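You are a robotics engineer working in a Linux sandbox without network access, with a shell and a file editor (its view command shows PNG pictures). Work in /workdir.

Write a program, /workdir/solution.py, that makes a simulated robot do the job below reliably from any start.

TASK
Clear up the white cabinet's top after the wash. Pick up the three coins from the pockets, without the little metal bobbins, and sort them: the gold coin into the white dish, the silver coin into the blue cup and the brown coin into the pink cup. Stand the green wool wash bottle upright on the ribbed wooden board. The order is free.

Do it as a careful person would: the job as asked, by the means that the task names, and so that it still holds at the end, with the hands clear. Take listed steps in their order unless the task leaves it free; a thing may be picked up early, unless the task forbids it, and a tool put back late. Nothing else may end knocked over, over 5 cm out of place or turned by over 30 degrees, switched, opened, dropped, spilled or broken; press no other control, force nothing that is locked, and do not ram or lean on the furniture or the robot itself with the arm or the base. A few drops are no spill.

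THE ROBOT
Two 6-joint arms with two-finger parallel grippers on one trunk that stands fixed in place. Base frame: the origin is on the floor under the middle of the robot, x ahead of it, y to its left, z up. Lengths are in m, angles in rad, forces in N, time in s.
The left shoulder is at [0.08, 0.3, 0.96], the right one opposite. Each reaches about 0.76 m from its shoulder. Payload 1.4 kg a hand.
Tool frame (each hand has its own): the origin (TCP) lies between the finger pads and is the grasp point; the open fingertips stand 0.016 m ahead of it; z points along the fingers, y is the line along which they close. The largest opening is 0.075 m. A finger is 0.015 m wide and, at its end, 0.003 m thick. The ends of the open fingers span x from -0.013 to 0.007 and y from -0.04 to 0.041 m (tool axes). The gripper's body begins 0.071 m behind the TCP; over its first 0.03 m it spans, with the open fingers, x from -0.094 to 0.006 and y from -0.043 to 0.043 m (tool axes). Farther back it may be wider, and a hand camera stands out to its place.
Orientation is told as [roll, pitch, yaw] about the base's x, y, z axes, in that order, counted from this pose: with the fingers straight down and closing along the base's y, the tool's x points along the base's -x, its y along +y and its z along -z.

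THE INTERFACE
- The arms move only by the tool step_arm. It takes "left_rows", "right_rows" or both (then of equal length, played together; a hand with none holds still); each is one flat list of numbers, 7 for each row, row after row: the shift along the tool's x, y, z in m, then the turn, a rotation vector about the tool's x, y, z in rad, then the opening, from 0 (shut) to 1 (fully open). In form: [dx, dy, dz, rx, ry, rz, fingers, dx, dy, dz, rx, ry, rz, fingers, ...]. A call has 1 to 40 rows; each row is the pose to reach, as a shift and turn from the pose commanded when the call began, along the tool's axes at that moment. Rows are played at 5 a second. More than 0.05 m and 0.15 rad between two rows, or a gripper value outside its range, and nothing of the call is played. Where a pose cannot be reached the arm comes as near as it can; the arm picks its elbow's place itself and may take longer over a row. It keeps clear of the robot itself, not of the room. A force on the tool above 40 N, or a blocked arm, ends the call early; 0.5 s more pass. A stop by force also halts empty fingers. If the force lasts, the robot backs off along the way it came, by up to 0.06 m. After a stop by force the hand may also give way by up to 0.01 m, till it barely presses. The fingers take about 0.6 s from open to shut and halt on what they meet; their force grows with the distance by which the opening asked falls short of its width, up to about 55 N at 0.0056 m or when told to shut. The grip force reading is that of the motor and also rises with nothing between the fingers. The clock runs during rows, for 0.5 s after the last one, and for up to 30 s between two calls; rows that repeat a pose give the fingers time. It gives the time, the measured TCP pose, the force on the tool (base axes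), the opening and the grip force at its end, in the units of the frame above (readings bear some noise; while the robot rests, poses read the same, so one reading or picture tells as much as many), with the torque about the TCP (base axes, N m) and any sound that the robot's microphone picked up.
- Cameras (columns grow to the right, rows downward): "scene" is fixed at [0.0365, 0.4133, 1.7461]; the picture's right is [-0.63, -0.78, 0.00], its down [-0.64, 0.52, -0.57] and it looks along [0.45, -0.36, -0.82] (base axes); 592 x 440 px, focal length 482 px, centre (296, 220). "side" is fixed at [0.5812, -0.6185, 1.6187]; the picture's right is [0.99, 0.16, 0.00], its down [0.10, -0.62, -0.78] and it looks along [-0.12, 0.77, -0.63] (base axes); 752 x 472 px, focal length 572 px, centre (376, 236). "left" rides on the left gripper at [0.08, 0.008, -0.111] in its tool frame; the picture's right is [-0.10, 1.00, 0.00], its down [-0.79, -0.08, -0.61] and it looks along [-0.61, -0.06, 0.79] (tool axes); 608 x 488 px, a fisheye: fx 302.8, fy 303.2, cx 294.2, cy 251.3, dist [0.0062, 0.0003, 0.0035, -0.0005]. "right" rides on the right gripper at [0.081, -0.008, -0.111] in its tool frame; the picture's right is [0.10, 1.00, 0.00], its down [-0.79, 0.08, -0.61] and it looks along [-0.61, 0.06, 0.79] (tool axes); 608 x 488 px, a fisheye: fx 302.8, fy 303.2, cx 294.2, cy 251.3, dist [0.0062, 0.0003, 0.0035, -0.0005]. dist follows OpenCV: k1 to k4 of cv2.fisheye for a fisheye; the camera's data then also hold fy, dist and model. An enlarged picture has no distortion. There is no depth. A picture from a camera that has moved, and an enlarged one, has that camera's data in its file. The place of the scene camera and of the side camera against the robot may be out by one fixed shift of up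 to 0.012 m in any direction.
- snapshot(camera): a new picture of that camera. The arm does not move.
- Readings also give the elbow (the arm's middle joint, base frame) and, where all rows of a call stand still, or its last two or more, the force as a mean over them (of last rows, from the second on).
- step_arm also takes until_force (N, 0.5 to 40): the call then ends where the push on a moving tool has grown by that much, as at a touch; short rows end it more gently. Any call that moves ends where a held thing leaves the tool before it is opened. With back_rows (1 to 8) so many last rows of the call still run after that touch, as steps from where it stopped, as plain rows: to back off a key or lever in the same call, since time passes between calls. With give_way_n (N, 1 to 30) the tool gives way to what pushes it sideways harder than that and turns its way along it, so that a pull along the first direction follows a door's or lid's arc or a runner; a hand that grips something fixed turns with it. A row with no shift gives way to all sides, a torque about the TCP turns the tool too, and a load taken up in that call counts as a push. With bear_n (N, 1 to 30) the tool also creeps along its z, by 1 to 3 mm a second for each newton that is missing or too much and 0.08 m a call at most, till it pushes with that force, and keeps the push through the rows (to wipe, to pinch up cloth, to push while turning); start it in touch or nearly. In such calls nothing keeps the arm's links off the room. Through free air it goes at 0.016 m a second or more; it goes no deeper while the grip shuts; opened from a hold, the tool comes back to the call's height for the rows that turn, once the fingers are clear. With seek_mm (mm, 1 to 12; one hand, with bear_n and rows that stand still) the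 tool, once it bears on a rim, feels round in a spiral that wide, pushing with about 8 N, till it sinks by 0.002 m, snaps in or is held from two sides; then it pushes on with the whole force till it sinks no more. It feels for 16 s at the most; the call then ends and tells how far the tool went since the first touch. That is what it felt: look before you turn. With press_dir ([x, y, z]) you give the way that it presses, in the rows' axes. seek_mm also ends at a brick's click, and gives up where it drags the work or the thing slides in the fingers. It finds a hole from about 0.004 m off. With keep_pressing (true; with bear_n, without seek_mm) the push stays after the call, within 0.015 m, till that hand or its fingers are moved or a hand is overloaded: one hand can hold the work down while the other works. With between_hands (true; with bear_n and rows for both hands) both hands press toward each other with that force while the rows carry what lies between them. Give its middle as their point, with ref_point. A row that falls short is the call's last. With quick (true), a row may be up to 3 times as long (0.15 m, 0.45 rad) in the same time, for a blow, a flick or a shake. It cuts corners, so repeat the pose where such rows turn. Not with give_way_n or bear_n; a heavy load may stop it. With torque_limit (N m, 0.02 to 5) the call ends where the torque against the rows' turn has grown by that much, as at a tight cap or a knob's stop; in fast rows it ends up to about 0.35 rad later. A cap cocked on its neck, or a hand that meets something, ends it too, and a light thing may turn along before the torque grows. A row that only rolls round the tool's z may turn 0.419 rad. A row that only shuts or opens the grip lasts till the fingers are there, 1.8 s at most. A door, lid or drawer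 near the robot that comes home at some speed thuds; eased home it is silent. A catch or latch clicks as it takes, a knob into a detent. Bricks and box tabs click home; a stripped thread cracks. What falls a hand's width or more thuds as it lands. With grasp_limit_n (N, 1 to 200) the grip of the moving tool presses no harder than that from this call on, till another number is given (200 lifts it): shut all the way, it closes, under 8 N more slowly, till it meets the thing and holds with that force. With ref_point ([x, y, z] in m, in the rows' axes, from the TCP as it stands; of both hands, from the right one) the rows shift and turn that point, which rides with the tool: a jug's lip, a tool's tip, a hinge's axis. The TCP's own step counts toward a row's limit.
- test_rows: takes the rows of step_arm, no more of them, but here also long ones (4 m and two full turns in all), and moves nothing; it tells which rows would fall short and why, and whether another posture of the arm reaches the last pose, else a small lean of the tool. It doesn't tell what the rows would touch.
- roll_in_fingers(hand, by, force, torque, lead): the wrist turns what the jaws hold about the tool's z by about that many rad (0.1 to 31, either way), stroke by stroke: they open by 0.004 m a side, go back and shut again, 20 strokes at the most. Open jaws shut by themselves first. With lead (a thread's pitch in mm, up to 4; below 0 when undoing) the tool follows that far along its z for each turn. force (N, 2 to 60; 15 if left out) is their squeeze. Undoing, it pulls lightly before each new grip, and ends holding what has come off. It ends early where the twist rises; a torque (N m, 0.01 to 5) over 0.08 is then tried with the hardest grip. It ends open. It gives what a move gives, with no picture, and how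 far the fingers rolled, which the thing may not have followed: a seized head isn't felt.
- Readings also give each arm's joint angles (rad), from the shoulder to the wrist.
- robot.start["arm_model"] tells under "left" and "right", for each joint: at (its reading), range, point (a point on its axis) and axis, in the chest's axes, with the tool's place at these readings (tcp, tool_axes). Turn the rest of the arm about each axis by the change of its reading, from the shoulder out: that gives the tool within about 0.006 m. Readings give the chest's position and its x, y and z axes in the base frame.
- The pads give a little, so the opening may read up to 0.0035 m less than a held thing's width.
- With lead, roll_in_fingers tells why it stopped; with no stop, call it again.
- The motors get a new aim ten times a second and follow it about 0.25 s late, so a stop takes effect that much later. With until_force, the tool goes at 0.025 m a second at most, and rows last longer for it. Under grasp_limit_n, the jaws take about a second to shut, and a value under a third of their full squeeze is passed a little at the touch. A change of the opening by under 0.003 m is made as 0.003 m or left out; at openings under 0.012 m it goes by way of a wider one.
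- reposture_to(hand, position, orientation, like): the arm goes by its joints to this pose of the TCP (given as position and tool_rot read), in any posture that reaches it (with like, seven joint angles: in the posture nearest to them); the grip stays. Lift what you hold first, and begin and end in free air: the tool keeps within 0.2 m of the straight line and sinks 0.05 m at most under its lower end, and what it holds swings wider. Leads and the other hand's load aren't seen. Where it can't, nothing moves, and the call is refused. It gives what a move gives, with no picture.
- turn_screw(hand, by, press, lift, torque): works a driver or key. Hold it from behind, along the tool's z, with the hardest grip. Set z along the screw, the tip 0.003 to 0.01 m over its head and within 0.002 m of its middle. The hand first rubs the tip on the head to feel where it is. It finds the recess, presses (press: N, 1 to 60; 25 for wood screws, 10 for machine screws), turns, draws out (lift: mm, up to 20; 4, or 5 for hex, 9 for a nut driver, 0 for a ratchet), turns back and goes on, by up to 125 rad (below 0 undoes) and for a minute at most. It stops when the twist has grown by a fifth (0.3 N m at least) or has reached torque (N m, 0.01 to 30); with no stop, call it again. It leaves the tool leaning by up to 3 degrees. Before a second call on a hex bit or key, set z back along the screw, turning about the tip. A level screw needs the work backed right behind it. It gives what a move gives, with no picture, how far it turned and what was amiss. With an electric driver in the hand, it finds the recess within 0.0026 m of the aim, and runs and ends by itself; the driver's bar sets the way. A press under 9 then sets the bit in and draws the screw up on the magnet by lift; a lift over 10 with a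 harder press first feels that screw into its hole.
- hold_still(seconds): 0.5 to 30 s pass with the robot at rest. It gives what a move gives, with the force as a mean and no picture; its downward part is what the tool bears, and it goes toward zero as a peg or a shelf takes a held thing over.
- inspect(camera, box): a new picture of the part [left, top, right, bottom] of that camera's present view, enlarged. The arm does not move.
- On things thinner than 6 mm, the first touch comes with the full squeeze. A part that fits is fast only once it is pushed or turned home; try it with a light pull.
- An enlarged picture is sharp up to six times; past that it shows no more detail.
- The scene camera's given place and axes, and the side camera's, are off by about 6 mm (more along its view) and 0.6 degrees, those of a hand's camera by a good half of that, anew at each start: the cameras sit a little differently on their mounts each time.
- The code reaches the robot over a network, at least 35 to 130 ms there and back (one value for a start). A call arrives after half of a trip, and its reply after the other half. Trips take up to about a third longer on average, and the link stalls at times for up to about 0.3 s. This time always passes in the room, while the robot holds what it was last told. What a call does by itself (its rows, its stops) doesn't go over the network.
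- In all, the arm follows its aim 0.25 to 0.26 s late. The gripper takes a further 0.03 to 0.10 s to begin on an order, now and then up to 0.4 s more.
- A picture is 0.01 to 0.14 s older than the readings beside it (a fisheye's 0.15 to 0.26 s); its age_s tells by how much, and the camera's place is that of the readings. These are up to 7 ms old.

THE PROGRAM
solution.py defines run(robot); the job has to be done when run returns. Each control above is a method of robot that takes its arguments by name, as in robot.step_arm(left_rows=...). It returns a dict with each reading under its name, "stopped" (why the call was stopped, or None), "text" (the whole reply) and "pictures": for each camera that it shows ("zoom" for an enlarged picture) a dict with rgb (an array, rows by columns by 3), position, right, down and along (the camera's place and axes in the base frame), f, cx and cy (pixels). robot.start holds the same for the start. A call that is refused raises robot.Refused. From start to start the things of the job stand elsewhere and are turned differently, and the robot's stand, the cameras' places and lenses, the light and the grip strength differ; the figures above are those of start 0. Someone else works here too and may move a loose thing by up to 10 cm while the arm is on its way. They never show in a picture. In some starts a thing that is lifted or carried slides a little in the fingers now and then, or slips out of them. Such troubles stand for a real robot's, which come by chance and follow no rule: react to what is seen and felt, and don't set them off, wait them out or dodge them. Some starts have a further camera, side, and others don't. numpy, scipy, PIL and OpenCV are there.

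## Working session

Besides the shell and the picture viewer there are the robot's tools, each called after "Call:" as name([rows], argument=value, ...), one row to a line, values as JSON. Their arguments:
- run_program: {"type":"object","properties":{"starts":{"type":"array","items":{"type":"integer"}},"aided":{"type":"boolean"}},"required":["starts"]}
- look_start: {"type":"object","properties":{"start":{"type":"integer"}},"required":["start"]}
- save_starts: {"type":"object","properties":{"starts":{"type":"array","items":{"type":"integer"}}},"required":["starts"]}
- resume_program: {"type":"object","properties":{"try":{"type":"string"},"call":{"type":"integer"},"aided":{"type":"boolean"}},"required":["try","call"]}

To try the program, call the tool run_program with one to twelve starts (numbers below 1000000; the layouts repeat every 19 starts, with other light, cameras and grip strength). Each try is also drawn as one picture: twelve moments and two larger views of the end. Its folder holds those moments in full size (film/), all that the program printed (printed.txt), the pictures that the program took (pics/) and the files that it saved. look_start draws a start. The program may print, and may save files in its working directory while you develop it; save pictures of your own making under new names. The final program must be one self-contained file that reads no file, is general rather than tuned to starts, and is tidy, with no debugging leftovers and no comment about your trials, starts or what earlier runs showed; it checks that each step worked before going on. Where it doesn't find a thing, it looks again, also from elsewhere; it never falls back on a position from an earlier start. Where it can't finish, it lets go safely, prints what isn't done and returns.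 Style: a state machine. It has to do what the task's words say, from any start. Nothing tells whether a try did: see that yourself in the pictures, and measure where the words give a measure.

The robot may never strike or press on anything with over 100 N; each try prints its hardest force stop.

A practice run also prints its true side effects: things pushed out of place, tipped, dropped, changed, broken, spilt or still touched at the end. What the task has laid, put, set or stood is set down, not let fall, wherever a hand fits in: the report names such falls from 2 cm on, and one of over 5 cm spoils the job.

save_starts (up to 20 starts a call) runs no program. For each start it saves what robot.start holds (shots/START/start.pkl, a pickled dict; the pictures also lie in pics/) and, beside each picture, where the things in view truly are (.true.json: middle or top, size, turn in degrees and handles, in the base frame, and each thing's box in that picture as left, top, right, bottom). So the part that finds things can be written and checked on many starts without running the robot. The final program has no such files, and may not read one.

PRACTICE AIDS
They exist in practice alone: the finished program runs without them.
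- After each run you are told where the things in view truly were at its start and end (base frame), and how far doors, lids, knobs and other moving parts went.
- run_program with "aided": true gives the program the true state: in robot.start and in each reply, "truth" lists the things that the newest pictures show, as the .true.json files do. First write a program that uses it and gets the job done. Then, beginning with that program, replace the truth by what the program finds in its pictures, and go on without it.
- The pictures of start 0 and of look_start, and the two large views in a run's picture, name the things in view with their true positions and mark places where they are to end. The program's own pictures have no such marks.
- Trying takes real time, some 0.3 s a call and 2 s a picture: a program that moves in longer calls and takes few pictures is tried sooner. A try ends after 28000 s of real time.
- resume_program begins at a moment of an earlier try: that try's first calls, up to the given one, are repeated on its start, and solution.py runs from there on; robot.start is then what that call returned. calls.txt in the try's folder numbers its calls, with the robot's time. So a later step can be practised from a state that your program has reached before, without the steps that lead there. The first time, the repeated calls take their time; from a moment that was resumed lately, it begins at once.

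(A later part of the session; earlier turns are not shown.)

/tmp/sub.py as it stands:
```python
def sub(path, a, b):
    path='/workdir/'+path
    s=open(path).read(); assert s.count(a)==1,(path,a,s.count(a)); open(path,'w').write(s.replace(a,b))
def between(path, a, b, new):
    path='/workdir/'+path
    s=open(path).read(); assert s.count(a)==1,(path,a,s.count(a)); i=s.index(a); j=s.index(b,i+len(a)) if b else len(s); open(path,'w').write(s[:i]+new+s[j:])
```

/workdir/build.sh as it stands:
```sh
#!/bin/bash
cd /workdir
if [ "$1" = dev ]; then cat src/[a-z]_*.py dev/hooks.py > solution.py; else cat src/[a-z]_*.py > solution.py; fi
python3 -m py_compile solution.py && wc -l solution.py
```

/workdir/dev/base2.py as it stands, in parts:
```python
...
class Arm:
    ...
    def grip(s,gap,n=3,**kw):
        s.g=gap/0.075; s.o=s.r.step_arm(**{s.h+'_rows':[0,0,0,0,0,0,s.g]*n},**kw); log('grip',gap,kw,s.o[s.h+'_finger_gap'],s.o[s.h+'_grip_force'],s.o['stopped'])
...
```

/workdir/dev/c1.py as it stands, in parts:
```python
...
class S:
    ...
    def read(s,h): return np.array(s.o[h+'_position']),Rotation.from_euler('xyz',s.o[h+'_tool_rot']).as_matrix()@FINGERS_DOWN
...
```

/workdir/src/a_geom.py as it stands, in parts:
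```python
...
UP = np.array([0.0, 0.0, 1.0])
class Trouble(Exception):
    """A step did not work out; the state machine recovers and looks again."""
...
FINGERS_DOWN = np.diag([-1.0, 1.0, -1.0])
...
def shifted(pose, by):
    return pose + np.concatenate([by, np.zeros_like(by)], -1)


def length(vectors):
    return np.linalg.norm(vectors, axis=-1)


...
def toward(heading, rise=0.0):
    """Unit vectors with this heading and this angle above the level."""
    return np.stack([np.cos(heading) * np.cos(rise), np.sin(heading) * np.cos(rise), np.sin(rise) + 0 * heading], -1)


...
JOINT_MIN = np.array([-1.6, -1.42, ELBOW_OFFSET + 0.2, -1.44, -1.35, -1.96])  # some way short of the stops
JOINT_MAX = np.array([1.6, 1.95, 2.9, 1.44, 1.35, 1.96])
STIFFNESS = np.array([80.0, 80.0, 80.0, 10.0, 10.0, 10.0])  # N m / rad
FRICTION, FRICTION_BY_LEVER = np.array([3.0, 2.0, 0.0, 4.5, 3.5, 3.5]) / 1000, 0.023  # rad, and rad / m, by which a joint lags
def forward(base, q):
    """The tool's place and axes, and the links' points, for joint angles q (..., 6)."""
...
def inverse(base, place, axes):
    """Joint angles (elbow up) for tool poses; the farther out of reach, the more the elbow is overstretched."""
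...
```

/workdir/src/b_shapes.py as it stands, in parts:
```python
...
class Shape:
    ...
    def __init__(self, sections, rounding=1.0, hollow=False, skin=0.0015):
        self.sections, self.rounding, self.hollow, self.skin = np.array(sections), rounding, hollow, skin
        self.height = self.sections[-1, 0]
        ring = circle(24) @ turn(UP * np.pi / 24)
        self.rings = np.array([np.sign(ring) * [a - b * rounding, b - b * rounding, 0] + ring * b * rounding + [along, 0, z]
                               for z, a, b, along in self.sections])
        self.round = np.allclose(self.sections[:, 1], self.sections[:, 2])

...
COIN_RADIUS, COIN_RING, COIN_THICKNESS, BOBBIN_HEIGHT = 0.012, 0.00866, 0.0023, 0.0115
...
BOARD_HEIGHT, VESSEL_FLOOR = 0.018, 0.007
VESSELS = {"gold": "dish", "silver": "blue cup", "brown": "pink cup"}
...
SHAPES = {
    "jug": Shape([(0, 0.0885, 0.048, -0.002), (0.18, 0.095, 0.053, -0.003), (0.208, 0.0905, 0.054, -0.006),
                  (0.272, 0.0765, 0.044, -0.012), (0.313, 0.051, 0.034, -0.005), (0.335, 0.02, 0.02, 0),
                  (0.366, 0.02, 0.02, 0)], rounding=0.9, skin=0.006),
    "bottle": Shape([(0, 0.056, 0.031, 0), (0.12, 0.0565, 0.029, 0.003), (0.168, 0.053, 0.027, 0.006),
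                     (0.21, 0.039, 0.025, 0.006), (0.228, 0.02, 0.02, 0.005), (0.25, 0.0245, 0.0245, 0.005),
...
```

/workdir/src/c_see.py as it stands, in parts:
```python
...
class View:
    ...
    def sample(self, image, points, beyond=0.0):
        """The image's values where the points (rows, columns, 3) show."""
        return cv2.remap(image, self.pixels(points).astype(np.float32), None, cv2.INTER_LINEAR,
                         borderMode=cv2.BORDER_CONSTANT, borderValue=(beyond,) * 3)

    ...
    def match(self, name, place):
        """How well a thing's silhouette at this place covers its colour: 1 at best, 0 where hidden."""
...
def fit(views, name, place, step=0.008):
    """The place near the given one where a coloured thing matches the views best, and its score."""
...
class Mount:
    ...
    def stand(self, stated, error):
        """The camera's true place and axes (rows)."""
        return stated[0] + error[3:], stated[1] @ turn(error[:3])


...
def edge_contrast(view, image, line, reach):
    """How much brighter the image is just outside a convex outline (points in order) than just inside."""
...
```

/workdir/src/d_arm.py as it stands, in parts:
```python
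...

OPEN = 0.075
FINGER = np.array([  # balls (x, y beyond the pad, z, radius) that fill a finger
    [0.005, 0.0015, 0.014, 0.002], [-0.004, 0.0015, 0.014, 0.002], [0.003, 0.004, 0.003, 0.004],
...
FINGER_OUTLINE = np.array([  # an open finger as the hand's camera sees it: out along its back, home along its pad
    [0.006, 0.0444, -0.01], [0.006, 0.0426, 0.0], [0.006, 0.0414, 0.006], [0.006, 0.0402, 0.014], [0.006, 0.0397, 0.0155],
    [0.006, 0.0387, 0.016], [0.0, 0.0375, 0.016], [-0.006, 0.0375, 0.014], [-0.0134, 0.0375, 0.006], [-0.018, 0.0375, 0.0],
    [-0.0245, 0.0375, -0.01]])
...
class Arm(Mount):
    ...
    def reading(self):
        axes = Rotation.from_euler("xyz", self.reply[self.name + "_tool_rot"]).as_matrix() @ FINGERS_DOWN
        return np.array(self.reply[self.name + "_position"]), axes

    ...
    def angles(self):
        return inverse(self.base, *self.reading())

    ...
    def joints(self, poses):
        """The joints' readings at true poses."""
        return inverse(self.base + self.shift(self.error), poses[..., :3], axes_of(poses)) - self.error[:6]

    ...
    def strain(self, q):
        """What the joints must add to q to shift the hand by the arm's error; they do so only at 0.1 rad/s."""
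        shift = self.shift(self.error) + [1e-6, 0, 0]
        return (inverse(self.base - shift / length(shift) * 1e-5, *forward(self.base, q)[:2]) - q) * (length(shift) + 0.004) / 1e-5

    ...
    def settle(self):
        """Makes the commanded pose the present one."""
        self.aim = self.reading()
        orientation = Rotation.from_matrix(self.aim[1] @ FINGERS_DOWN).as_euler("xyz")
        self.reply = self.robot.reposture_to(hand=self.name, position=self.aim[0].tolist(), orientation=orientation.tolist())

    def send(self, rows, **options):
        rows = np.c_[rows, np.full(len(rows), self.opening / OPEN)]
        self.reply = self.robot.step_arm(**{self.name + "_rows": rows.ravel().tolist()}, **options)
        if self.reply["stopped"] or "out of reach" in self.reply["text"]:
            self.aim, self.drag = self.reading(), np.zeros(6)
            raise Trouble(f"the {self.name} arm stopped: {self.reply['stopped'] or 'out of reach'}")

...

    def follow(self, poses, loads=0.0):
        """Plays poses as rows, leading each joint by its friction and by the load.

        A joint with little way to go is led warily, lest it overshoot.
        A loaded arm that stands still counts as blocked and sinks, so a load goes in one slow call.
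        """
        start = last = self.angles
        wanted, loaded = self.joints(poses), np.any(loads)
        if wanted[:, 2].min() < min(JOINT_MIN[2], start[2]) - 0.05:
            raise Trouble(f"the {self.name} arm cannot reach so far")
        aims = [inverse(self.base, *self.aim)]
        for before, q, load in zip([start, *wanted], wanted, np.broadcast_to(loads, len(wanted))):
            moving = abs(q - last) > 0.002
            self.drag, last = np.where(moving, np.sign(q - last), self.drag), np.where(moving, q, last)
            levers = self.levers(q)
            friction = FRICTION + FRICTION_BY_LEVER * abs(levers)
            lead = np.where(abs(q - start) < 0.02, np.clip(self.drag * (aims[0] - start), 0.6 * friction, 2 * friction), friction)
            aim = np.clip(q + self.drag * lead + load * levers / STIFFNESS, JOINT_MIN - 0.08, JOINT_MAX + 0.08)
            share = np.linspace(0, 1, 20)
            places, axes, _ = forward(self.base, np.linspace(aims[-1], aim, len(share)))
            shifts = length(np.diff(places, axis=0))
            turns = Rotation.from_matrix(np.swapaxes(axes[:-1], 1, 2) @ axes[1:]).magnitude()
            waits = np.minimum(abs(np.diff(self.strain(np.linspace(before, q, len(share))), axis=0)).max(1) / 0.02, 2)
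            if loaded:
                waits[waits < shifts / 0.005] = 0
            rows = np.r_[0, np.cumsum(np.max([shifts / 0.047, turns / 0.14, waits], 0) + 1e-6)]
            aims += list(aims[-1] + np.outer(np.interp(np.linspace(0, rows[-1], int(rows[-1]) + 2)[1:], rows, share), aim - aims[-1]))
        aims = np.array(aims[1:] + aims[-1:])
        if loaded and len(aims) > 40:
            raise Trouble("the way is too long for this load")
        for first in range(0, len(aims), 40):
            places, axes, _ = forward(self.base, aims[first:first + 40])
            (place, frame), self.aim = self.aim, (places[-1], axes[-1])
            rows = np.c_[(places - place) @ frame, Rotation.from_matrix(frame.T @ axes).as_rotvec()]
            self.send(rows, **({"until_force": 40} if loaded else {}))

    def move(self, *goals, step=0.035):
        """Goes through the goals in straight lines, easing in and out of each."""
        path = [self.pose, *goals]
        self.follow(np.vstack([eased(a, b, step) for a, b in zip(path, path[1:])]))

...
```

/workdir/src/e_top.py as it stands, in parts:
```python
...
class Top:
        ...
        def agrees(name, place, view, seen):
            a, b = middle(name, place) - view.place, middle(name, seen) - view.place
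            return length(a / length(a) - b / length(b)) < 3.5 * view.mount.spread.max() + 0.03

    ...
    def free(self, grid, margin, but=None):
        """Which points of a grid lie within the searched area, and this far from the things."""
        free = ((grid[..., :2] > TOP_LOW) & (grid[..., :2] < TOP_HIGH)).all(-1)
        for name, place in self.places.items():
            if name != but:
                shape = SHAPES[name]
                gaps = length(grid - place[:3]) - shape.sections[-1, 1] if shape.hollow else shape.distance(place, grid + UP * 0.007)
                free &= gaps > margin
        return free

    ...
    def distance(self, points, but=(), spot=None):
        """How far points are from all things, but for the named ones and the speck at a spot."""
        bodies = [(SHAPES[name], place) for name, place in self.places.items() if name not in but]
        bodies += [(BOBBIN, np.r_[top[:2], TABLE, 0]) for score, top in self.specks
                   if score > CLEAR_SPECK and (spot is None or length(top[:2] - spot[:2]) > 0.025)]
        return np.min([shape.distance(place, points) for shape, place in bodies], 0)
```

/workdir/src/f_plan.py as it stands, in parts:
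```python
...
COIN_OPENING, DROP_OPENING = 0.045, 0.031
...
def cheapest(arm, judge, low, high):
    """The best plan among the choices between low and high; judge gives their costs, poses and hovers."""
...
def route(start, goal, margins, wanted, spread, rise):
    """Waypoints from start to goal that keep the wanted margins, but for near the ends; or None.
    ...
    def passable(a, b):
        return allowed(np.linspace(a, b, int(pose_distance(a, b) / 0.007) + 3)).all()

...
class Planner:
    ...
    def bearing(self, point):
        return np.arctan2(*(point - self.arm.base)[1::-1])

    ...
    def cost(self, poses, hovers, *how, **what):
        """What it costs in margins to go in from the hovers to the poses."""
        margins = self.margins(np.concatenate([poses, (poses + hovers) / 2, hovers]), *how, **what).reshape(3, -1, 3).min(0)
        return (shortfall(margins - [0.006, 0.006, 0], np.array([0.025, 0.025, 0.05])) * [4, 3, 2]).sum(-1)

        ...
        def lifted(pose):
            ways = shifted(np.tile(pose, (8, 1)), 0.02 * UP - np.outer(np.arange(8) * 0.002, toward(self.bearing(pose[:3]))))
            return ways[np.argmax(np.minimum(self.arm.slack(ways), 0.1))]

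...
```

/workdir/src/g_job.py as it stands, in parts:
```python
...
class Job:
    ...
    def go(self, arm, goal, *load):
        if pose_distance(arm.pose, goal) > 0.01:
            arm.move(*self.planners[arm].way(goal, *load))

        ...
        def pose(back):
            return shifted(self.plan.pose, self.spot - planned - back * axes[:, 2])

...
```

```bash
cd /workdir && ./build.sh && awk 'length>125{print FILENAME":"FNR": "length": "$0}' src/*.py; python3 -m pyflakes solution.py 2>&1 | head; python3 - <<'E'
import ast,re
src=open('/workdir/solution.py').read(); t=ast.parse(src)
names=[n.name for n in ast.walk(t) if isinstance(n,(ast.FunctionDef,ast.ClassDef))]+[x.id for n in t.body if isinstance(n,ast.Assign) for y in n.targets for x in ast.walk(y) if isinstance(x,ast.Name)]
print([n for n in set(names) if len(re.findall(r'\b'+n+r'\b',src))<2])
E
```

```text
1438 solution.py
src/a_geom.py:71: 127: FRICTION, FRICTION_BY_LEVER = np.array([3.0, 2.0, 0.0, 4.5, 3.5, 3.5]) / 1000, 0.023  # rad, and rad / m, by which a joint lags
src/c_see.py:43: 126:         return ray[..., :2] * scale[..., None] * [lens["f"], lens.get("fy", lens["f"])] + [lens["cx"] - 0.5, lens["cy"] - 0.5]
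src/c_see.py:217: 127:         places, axes = map(np.array, zip(*(view.mount.stand(view.stated, errors[mounts.index(view.mount)]) for view in views)))
src/c_see.py:239: 138:     outside, inside = (cv2.remap(image, (points + normals * side).astype(np.float32), None, cv2.INTER_LINEAR) for side in (reach, -reach))
src/c_see.py:270: 132:     closed = cv2.morphologyEx(grey, cv2.MORPH_CLOSE, cv2.getStructuringElement(cv2.MORPH_ELLIPSE, (int(0.5 * per_mm) * 2 + 1,) * 2))
src/d_arm.py:89: 139:             return sum(edge_contrast(views[0], light, place + (FINGER_OUTLINE * [1, side, 1] - shift) @ axes.T, reach) for side in (1, -1))
src/d_arm.py:116: 131:         return (inverse(self.base - shift / length(shift) * 1e-5, *forward(self.base, q)[:2]) - q) * (length(shift) + 0.004) / 1e-5
src/d_arm.py:158: 130:             lead = np.where(abs(q - start) < 0.02, np.clip(self.drag * (aims[0] - start), 0.6 * friction, 2 * friction), friction)
src/d_arm.py:168: 134:             aims += list(aims[-1] + np.outer(np.interp(np.linspace(0, rows[-1], int(rows[-1]) + 2)[1:], rows, share), aim - aims[-1]))
src/e_top.py:36: 131:             groups = [[lead] + [find for find in finds if find is not lead and agrees(name, lead[1], *find[:2])] for lead in finds]
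src/e_top.py:75: 126:         place, score = max((fit(views, name, start) for start in starts), key=lambda found: found[1], default=(None, -np.inf))
src/e_top.py:98: 133:                 gaps = length(grid - place[:3]) - shape.sections[-1, 1] if shape.hollow else shape.distance(place, grid + UP * 0.007)
src/f_plan.py:68: 128:                 chain = chain[next((k for k in range(len(chain) - 1, 1, -1) if passable(nodes[chain[0]], nodes[chain[k]])), 1):]
src/f_plan.py:80: 136:     free = np.logical_and.accumulate((gaps >= np.minimum(gaps[0], wanted)).all(-1) & (trials[..., 2] >= np.minimum(floor, poses[:, 2])))
src/f_plan.py:104: 127:     points = np.vstack([rings[0, ::2], (rings[0, ::6] + place[:3]) / 2, *rings[1:4, ::3], (rings[0, ::3] + rings[1, ::3]) / 2])
src/f_plan.py:167: 137:                      + (height - VESSEL_FLOOR) / 0.012 + 0.7 * (dx**2 + dy**2) + poses[:, 4]**2 + 0.1 * roll**2 + 0.2 * (rise - 1.57)**2)
src/f_plan.py:170: 132:         return cheapest(self.arm, judge, [-1.0, 0.0, -1.95, -1, -1, 0.018, 0.6], [1.0, 1.45, 1.95, 1, 1, shape.height + 0.03, 1.57])
src/f_plan.py:187: 126:         """To set the bottle, gripped at that pose, down on the board or near a stop, and to get the open hand clear of it."""
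src/f_plan.py:227: 135:         for care, rise, width in ((0.022, 0.025, 0.1), (0.022, 0.08, 0.1), (0.022, 0.09, 0.2), (0.013, 0.08, 0.1), (0.013, 0.09, 0.2)):
src/g_job.py:6: 128: LOOKOUTS = np.array([[0.32, 0.14, 1.19, -0.2, 0.0, 0.72], [0.48, 0.08, 1.2, -0.3, 0.0, 0.6], [0.42, 0.3, 1.26, -0.5, 0.0, 1.1]])
python3.13: No module named pyflakes
['carry_coin', 'release_bottle', 'grip_bottle', 'choose', 'reach_bottle', 'carry_bottle', 'recover', 'grip_coin', 'release_coin', 'reach_coin', 'read_coin', 'look_round']
```

```bash
cd /workdir && cp -r src src_pre_tidy && awk 'length>120{print FILENAME":"FNR": "length": "$0}' src/*.py
```

```text
src/a_geom.py:71: 127: FRICTION, FRICTION_BY_LEVER = np.array([3.0, 2.0, 0.0, 4.5, 3.5, 3.5]) / 1000, 0.023  # rad, and rad / m, by which a joint lags
src/b_shapes.py:14: 124:         self.rings = np.array([np.sign(ring) * [a - b * rounding, b - b * rounding, 0] + ring * b * rounding + [along, 0, z]
src/c_see.py:43: 126:         return ray[..., :2] * scale[..., None] * [lens["f"], lens.get("fy", lens["f"])] + [lens["cx"] - 0.5, lens["cy"] - 0.5]
src/c_see.py:217: 127:         places, axes = map(np.array, zip(*(view.mount.stand(view.stated, errors[mounts.index(view.mount)]) for view in views)))
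src/c_see.py:239: 138:     outside, inside = (cv2.remap(image, (points + normals * side).astype(np.float32), None, cv2.INTER_LINEAR) for side in (reach, -reach))
src/c_see.py:270: 132:     closed = cv2.morphologyEx(grey, cv2.MORPH_CLOSE, cv2.getStructuringElement(cv2.MORPH_ELLIPSE, (int(0.5 * per_mm) * 2 + 1,) * 2))
src/c_see.py:305: 125:     rim = view.sample(view.rgb, centre + near * COIN_RADIUS - UP * COIN_THICKNESS * np.linspace(0.3, 0.65, 3)[:, None, None])
src/d_arm.py:16: 122:     [0.006, 0.0444, -0.01], [0.006, 0.0426, 0.0], [0.006, 0.0414, 0.006], [0.006, 0.0402, 0.014], [0.006, 0.0397, 0.0155],
src/d_arm.py:17: 123:     [0.006, 0.0387, 0.016], [0.0, 0.0375, 0.016], [-0.006, 0.0375, 0.014], [-0.0134, 0.0375, 0.006], [-0.018, 0.0375, 0.0],
src/d_arm.py:89: 139:             return sum(edge_contrast(views[0], light, place + (FINGER_OUTLINE * [1, side, 1] - shift) @ axes.T, reach) for side in (1, -1))
src/d_arm.py:91: 121:         coarse = max(np.array(list(product(np.linspace(-0.009, 0.009, 7), repeat=3))), key=lambda shift: score(shift, 5))
src/d_arm.py:116: 131:         return (inverse(self.base - shift / length(shift) * 1e-5, *forward(self.base, q)[:2]) - q) * (length(shift) + 0.004) / 1e-5
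src/d_arm.py:129: 125:         self.reply = self.robot.reposture_to(hand=self.name, position=self.aim[0].tolist(), orientation=orientation.tolist())
src/d_arm.py:158: 130:             lead = np.where(abs(q - start) < 0.02, np.clip(self.drag * (aims[0] - start), 0.6 * friction, 2 * friction), friction)
src/d_arm.py:168: 134:             aims += list(aims[-1] + np.outer(np.interp(np.linspace(0, rows[-1], int(rows[-1]) + 2)[1:], rows, share), aim - aims[-1]))
src/e_top.py:36: 131:             groups = [[lead] + [find for find in finds if find is not lead and agrees(name, lead[1], *find[:2])] for lead in finds]
src/e_top.py:75: 126:         place, score = max((fit(views, name, start) for start in starts), key=lambda found: found[1], default=(None, -np.inf))
src/e_top.py:76: 125:         return place if score > sum(matches) + 0.3 and sum(max(view.match(name, place), 0) for view in views) > 0.5 else None
src/e_top.py:98: 133:                 gaps = length(grid - place[:3]) - shape.sections[-1, 1] if shape.hollow else shape.distance(place, grid + UP * 0.007)
src/f_plan.py:68: 128:                 chain = chain[next((k for k in range(len(chain) - 1, 1, -1) if passable(nodes[chain[0]], nodes[chain[k]])), 1):]
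src/f_plan.py:80: 136:     free = np.logical_and.accumulate((gaps >= np.minimum(gaps[0], wanted)).all(-1) & (trials[..., 2] >= np.minimum(floor, poses[:, 2])))
src/f_plan.py:104: 127:     points = np.vstack([rings[0, ::2], (rings[0, ::6] + place[:3]) / 2, *rings[1:4, ::3], (rings[0, ::3] + rings[1, ::3]) / 2])
src/f_plan.py:131: 124:         margins = self.margins(np.concatenate([poses, (poses + hovers) / 2, hovers]), *how, **what).reshape(3, -1, 3).min(0)
src/f_plan.py:149: 123:             costs = self.cost(poses, hovers, COIN_OPENING, spot=centre) + weight * (tilt - best_tilt)**2 + 0.2 * heading**2
src/f_plan.py:167: 137:                      + (height - VESSEL_FLOOR) / 0.012 + 0.7 * (dx**2 + dy**2) + poses[:, 4]**2 + 0.1 * roll**2 + 0.2 * (rise - 1.57)**2)
src/f_plan.py:170: 132:         return cheapest(self.arm, judge, [-1.0, 0.0, -1.95, -1, -1, 0.018, 0.6], [1.0, 1.45, 1.95, 1, 1, shape.height + 0.03, 1.57])
src/f_plan.py:187: 126:         """To set the bottle, gripped at that pose, down on the board or near a stop, and to get the open hand clear of it."""
src/f_plan.py:199: 123:                      + self.cost(poses, hovers, OPEN, but=but) + dx**2 + dy**2 + 0.3 * rise + 0.3 * (heading - grip[3])**2)
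src/f_plan.py:207: 122:             beside = [length(poses[:, :2] - self.top.places[name][:2]) - SHAPES[name].sections[-1, 1] for name in shunned]
src/f_plan.py:211: 121:             wanted = np.r_[care * np.array([0.035, 0.035, 0.03]), 0.06 + 0.04 * care, [0.1 * care - 0.08] * len(shunned)]
src/f_plan.py:223: 125:             ways = shifted(np.tile(pose, (8, 1)), 0.02 * UP - np.outer(np.arange(8) * 0.002, toward(self.bearing(pose[:3]))))
src/f_plan.py:227: 135:         for care, rise, width in ((0.022, 0.025, 0.1), (0.022, 0.08, 0.1), (0.022, 0.09, 0.2), (0.013, 0.08, 0.1), (0.013, 0.09, 0.2)):
src/f_plan.py:229: 121:             waypoints = route(lifted(start), lifted(goal), margins, wanted, np.array([width, width, 0, 0.4, 0, 0]), rise)
src/g_job.py:6: 128: LOOKOUTS = np.array([[0.32, 0.14, 1.19, -0.2, 0.0, 0.72], [0.48, 0.08, 1.2, -0.3, 0.0, 0.6], [0.42, 0.3, 1.26, -0.5, 0.0, 1.1]])
src/g_job.py:197: 122:         """Sees which coin lies at the speck, and just where; from elsewhere too, as what it mirrors may hide its ring."""
src/g_job.py:243: 121:         self.go(self.arm, self.plan.hover, self.load, (self.top.places.keys() - {vessel}).intersection(VESSELS.values()))
```

```bash
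cd /workdir && python3 - <<'E'
exec(open('/tmp/sub.py').read())
sub('src/a_geom.py','''FRICTION, FRICTION_BY_LEVER = np.array([3.0, 2.0, 0.0, 4.5, 3.5, 3.5]) / 1000, 0.023  # rad, and rad / m, by which a joint lags
''','''FRICTION = np.array([3.0, 2.0, 0.0, 4.5, 3.5, 3.5]) / 1000  # rad by which a joint lags
FRICTION_BY_LEVER = 0.023  # and rad more for each m of its lever
''')
sub('src/b_shapes.py','''        self.rings = np.array([np.sign(ring) * [a - b * rounding, b - b * rounding, 0] + ring * b * rounding + [along, 0, z]
                               for z, a, b, along in self.sections])
''','''        self.rings = np.array([np.sign(ring) * [a - b * rounding, b - b * rounding, 0] + ring * b * rounding
                               + [along, 0, z] for z, a, b, along in self.sections])
''')
sub('src/c_see.py','''        return ray[..., :2] * scale[..., None] * [lens["f"], lens.get("fy", lens["f"])] + [lens["cx"] - 0.5, lens["cy"] - 0.5]
''','''        focal, centre = [lens["f"], lens.get("fy", lens["f"])], [lens["cx"] - 0.5, lens["cy"] - 0.5]
        return ray[..., :2] * scale[..., None] * focal + centre
''')
sub('src/c_see.py','''        places, axes = map(np.array, zip(*(view.mount.stand(view.stated, errors[mounts.index(view.mount)]) for view in views)))
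''','''        stands = [view.mount.stand(view.stated, errors[mounts.index(view.mount)]) for view in views]
        places, axes = map(np.array, zip(*stands))
''')
sub('src/c_see.py','''    outside, inside = (cv2.remap(image, (points + normals * side).astype(np.float32), None, cv2.INTER_LINEAR) for side in (reach, -reach))
''','''    outside, inside = (cv2.remap(image, (points + normals * side).astype(np.float32), None, cv2.INTER_LINEAR)
                       for side in (reach, -reach))
''')
sub('src/c_see.py','''    closed = cv2.morphologyEx(grey, cv2.MORPH_CLOSE, cv2.getStructuringElement(cv2.MORPH_ELLIPSE, (int(0.5 * per_mm) * 2 + 1,) * 2))
''','''    disc = cv2.getStructuringElement(cv2.MORPH_ELLIPSE, (int(0.5 * per_mm) * 2 + 1,) * 2)
    closed = cv2.morphologyEx(grey, cv2.MORPH_CLOSE, disc)
''')
sub('src/c_see.py','''    rim = view.sample(view.rgb, centre + near * COIN_RADIUS - UP * COIN_THICKNESS * np.linspace(0.3, 0.65, 3)[:, None, None])
''','''    depths = COIN_THICKNESS * np.linspace(0.3, 0.65, 3)[:, None, None]
    rim = view.sample(view.rgb, centre + near * COIN_RADIUS - UP * depths)
''')
sub('src/d_arm.py','''    [0.006, 0.0444, -0.01], [0.006, 0.0426, 0.0], [0.006, 0.0414, 0.006], [0.006, 0.0402, 0.014], [0.006, 0.0397, 0.0155],
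    [0.006, 0.0387, 0.016], [0.0, 0.0375, 0.016], [-0.006, 0.0375, 0.014], [-0.0134, 0.0375, 0.006], [-0.018, 0.0375, 0.0],
    [-0.0245, 0.0375, -0.01]])
''','''    [0.006, 0.0444, -0.01], [0.006, 0.0426, 0.0], [0.006, 0.0414, 0.006], [0.006, 0.0402, 0.014],
    [0.006, 0.0397, 0.0155], [0.006, 0.0387, 0.016], [0.0, 0.0375, 0.016], [-0.006, 0.0375, 0.014],
    [-0.0134, 0.0375, 0.006], [-0.018, 0.0375, 0.0], [-0.0245, 0.0375, -0.01]])
''')
sub('src/d_arm.py','''            return sum(edge_contrast(views[0], light, place + (FINGER_OUTLINE * [1, side, 1] - shift) @ axes.T, reach) for side in (1, -1))

        coarse = max(np.array(list(product(np.linspace(-0.009, 0.009, 7), repeat=3))), key=lambda shift: score(shift, 5))
''','''            outlines = [place + (FINGER_OUTLINE * [1, side, 1] - shift) @ axes.T for side in (1, -1)]
            return sum(edge_contrast(views[0], light, outline, reach) for outline in outlines)

        shifts = np.array(list(product(np.linspace(-0.009, 0.009, 7), repeat=3)))
        coarse = max(shifts, key=lambda shift: score(shift, 5))
''')
sub('src/d_arm.py','''        return (inverse(self.base - shift / length(shift) * 1e-5, *forward(self.base, q)[:2]) - q) * (length(shift) + 0.004) / 1e-5
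''','''        nudged = inverse(self.base - shift / length(shift) * 1e-5, *forward(self.base, q)[:2])
        return (nudged - q) * (length(shift) + 0.004) / 1e-5
''')
sub('src/d_arm.py','''        self.aim = self.reading()
        orientation = Rotation.from_matrix(self.aim[1] @ FINGERS_DOWN).as_euler("xyz")
        self.reply = self.robot.reposture_to(hand=self.name, position=self.aim[0].tolist(), orientation=orientation.tolist())
''','''        self.aim = place, axes = self.reading()
        orientation = Rotation.from_matrix(axes @ FINGERS_DOWN).as_euler("xyz")
        self.reply = self.robot.reposture_to(hand=self.name, position=place.tolist(), orientation=orientation.tolist())
''')
between('src/d_arm.py','    def follow(self, poses, loads=0.0):','    def move(self, *goals','''    def follow(self, poses, loads=0.0):
        """Plays poses as rows, leading each joint by its friction and by the load.

        A joint with little way to go is led warily, lest it overshoot.
        A loaded arm that stands still counts as blocked and sinks, so a load goes in one slow call.
        """
        start = last = self.angles
        wanted, loaded = self.joints(poses), np.any(loads)
        if wanted[:, 2].min() < min(JOINT_MIN[2], start[2]) - 0.05:
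            raise Trouble(f"the {self.name} arm cannot reach so far")
        aims = [inverse(self.base, *self.aim)]
        for before, q, load in zip([start, *wanted], wanted, np.broadcast_to(loads, len(wanted))):
            moving = abs(q - last) > 0.002
            self.drag, last = np.where(moving, np.sign(q - last), self.drag), np.where(moving, q, last)
            levers = self.levers(q)
            friction = FRICTION + FRICTION_BY_LEVER * abs(levers)
            wary = np.clip(self.drag * (aims[0] - start), 0.6 * friction, 2 * friction)
            lead = self.drag * np.where(abs(q - start) < 0.02, wary, friction) + load * levers / STIFFNESS
            aim = np.clip(q + lead, JOINT_MIN - 0.08, JOINT_MAX + 0.08)
            aims += list(aims[-1] + np.outer(self.pace((aims[-1], aim), (before, q), loaded), aim - aims[-1]))
        aims = np.array(aims[1:] + aims[-1:])
        if loaded and len(aims) > MOST_ROWS:
            raise Trouble("the way is too long for this load")
        for first in range(0, len(aims), MOST_ROWS):
            places, axes, _ = forward(self.base, aims[first:first + MOST_ROWS])
            (place, frame), self.aim = self.aim, (places[-1], axes[-1])
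            rows = np.c_[(places - place) @ frame, Rotation.from_matrix(frame.T @ axes).as_rotvec()]
            self.send(rows, **({"until_force": 40} if loaded else {}))

    def pace(self, aims, angles, loaded):
        """The shares of the way between two aims at which rows are set, while the joints go between two angles."""
        share = np.linspace(0, 1, 20)
        places, axes, _ = forward(self.base, np.linspace(*aims, len(share)))
        shifts = length(np.diff(places, axis=0))
        turns = Rotation.from_matrix(np.swapaxes(axes[:-1], 1, 2) @ axes[1:]).magnitude()
        waits = np.minimum(abs(np.diff(self.strain(np.linspace(*angles, len(share))), axis=0)).max(1) / 0.02, 2)
        if loaded:
            waits[waits < shifts / 0.005] = 0
        rows = np.r_[0, np.cumsum(np.max([shifts / 0.047, turns / 0.14, waits], 0) + 1e-6)]
        return np.interp(np.linspace(0, rows[-1], int(rows[-1]) + 2)[1:], rows, share)

''')
sub('src/d_arm.py','OPEN = 0.075\n','OPEN, MOST_ROWS = 0.075, 40\n')
sub('src/e_top.py','''            groups = [[lead] + [find for find in finds if find is not lead and agrees(name, lead[1], *find[:2])] for lead in finds]
''','''            groups = [[lead] + [find for find in finds if find is not lead and agrees(name, lead[1], *find[:2])]
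                      for lead in finds]
''')
sub('src/e_top.py','''        place, score = max((fit(views, name, start) for start in starts), key=lambda found: found[1], default=(None, -np.inf))
        return place if score > sum(matches) + 0.3 and sum(max(view.match(name, place), 0) for view in views) > 0.5 else None
''','''        if not starts:
            return None
        place, score = max((fit(views, name, start) for start in starts), key=lambda found: found[1])
        shown = sum(max(view.match(name, place), 0) for view in views)
        return place if score > sum(matches) + 0.3 and shown > 0.5 else None
''')
sub('src/e_top.py','''        for name, place in self.places.items():
            if name != but:
                shape = SHAPES[name]
                gaps = length(grid - place[:3]) - shape.sections[-1, 1] if shape.hollow else shape.distance(place, grid + UP * 0.007)
                free &= gaps > margin
''','''        for name in self.places.keys() - {but}:
            shape, place = SHAPES[name], self.places[name]
            if shape.hollow:
                free &= length(grid - place[:3]) - shape.radius > margin
            else:
                free &= shape.distance(place, grid + UP * 0.007) > margin
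''')
sub('src/b_shapes.py','''        self.height = self.sections[-1, 0]
''','''        self.height, self.radius = self.sections[-1, :2]
''')
sub('src/f_plan.py','''                chain = chain[next((k for k in range(len(chain) - 1, 1, -1) if passable(nodes[chain[0]], nodes[chain[k]])), 1):]
''','''                shortcuts = (k for k in range(len(chain) - 1, 1, -1) if passable(nodes[chain[0]], nodes[chain[k]]))
                chain = chain[next(shortcuts, 1):]
''')
sub('src/f_plan.py','''    free = np.logical_and.accumulate((gaps >= np.minimum(gaps[0], wanted)).all(-1) & (trials[..., 2] >= np.minimum(floor, poses[:, 2])))
''','''    clear = (gaps >= np.minimum(gaps[0], wanted)).all(-1) & (trials[..., 2] >= np.minimum(floor, poses[:, 2]))
    free = np.logical_and.accumulate(clear)
''')
sub('src/f_plan.py','''    points = np.vstack([rings[0, ::2], (rings[0, ::6] + place[:3]) / 2, *rings[1:4, ::3], (rings[0, ::3] + rings[1, ::3]) / 2])
''','''    points = np.vstack([rings[0, ::2], (rings[0, ::6] + place[:3]) / 2, *rings[1:4, ::3], rings[:2, ::3].mean(0)])
''')
sub('src/f_plan.py','''        margins = self.margins(np.concatenate([poses, (poses + hovers) / 2, hovers]), *how, **what).reshape(3, -1, 3).min(0)
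''','''        stages = np.concatenate([poses, (poses + hovers) / 2, hovers])
        margins = self.margins(stages, *how, **what).reshape(3, -1, 3).min(0)
''')
sub('src/f_plan.py','''            costs = self.cost(poses, hovers, COIN_OPENING, spot=centre) + weight * (tilt - best_tilt)**2 + 0.2 * heading**2
            return costs, poses, hovers
''','''            awkward = weight * (tilt - best_tilt)**2 + 0.2 * heading**2
            return self.cost(poses, hovers, COIN_OPENING, spot=centre) + awkward, poses, hovers
''')
sub('src/f_plan.py','''                     + (height - VESSEL_FLOOR) / 0.012 + 0.7 * (dx**2 + dy**2) + poses[:, 4]**2 + 0.1 * roll**2 + 0.2 * (rise - 1.57)**2)
''','''                     + (height - VESSEL_FLOOR) / 0.012 + 0.7 * (dx**2 + dy**2)
                     + poses[:, 4]**2 + 0.1 * roll**2 + 0.2 * (rise - 1.57)**2)
''')
sub('src/f_plan.py','''        return cheapest(self.arm, judge, [-1.0, 0.0, -1.95, -1, -1, 0.018, 0.6], [1.0, 1.45, 1.95, 1, 1, shape.height + 0.03, 1.57])
''','''        highest = shape.height + 0.03
        return cheapest(self.arm, judge, [-1.0, 0.0, -1.95, -1, -1, 0.018, 0.6], [1.0, 1.45, 1.95, 1, 1, highest, 1.57])
''')
sub('src/f_plan.py','To set the bottle, gripped at that pose, down on the board or near a stop, and to get the open hand clear of it.','To set the bottle, gripped at that pose, down on the board or near a stop, and to get clear of it.')
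sub('src/f_plan.py','''                     + self.cost(poses, hovers, OPEN, but=but) + dx**2 + dy**2 + 0.3 * rise + 0.3 * (heading - grip[3])**2)
''','''                     + self.cost(poses, hovers, OPEN, but=but)
                     + dx**2 + dy**2 + 0.3 * rise + 0.3 * (heading - grip[3])**2)
''')
sub('src/f_plan.py','SHAPES[name].sections[-1, 1] for name in shunned]','SHAPES[name].radius for name in shunned]')
sub('src/f_plan.py','''            wanted = np.r_[care * np.array([0.035, 0.035, 0.03]), 0.06 + 0.04 * care, [0.1 * care - 0.08] * len(shunned)]
''','''            wanted = np.r_[0.035 * care, 0.035 * care, 0.03 * care, 0.06 + 0.04 * care,
                           [0.1 * care - 0.08] * len(shunned)]
''')
sub('src/f_plan.py','''            ways = shifted(np.tile(pose, (8, 1)), 0.02 * UP - np.outer(np.arange(8) * 0.002, toward(self.bearing(pose[:3]))))
''','''            inward = -np.outer(np.arange(8) * 0.002, toward(self.bearing(pose[:3])))
            ways = shifted(np.tile(pose, (8, 1)), 0.02 * UP + inward)
''')
sub('src/f_plan.py','''        for care, rise, width in ((0.022, 0.025, 0.1), (0.022, 0.08, 0.1), (0.022, 0.09, 0.2), (0.013, 0.08, 0.1), (0.013, 0.09, 0.2)):
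            wanted = np.array([care, 0.02, 0.01])
            waypoints = route(lifted(start), lifted(goal), margins, wanted, np.array([width, width, 0, 0.4, 0, 0]), rise)
''','''        for care, rise, width in ((0.022, 0.025, 0.1), (0.022, 0.08, 0.1), (0.022, 0.09, 0.2),
                                  (0.013, 0.08, 0.1), (0.013, 0.09, 0.2)):
            wanted, spread = np.array([care, 0.02, 0.01]), np.array([width, width, 0, 0.4, 0, 0])
            waypoints = route(lifted(start), lifted(goal), margins, wanted, spread, rise)
''')
sub('src/g_job.py','''LOOKOUTS = np.array([[0.32, 0.14, 1.19, -0.2, 0.0, 0.72], [0.48, 0.08, 1.2, -0.3, 0.0, 0.6], [0.42, 0.3, 1.26, -0.5, 0.0, 1.1]])
''','''LOOKOUTS = np.array([[0.32, 0.14, 1.19, -0.2, 0.0, 0.72],
                     [0.48, 0.08, 1.2, -0.3, 0.0, 0.6],
                     [0.42, 0.3, 1.26, -0.5, 0.0, 1.1]])
''')
sub('src/g_job.py','Sees which coin lies at the speck, and just where; from elsewhere too, as what it mirrors may hide its ring.','Sees which coin lies at the speck, and just where; from elsewhere too, as a reflection may hide its ring.')
sub('src/g_job.py','''        self.go(self.arm, self.plan.hover, self.load, (self.top.places.keys() - {vessel}).intersection(VESSELS.values()))
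''','''        wrong_vessels = [name for name in VESSELS.values() if name != vessel and name in self.top.places]
        self.go(self.arm, self.plan.hover, self.load, wrong_vessels)
''')
E
awk 'length>120{print FILENAME":"FNR": "length": "$0}' src/*.py; ./build.sh; sed -n '/def strain/,/def balls/p' src/d_arm.py
```

```text
1469 solution.py
    def strain(self, q):
        """What the joints must add to q to shift the hand by the arm's error; they do so only at 0.1 rad/s."""
        shift = self.shift(self.error) + [1e-6, 0, 0]
        nudged = inverse(self.base - shift / length(shift) * 1e-5, *forward(self.base, q)[:2])
        return (nudged - q) * (length(shift) + 0.004) / 1e-5

    def balls(self, poses, gap, load=NO_LOAD):
```

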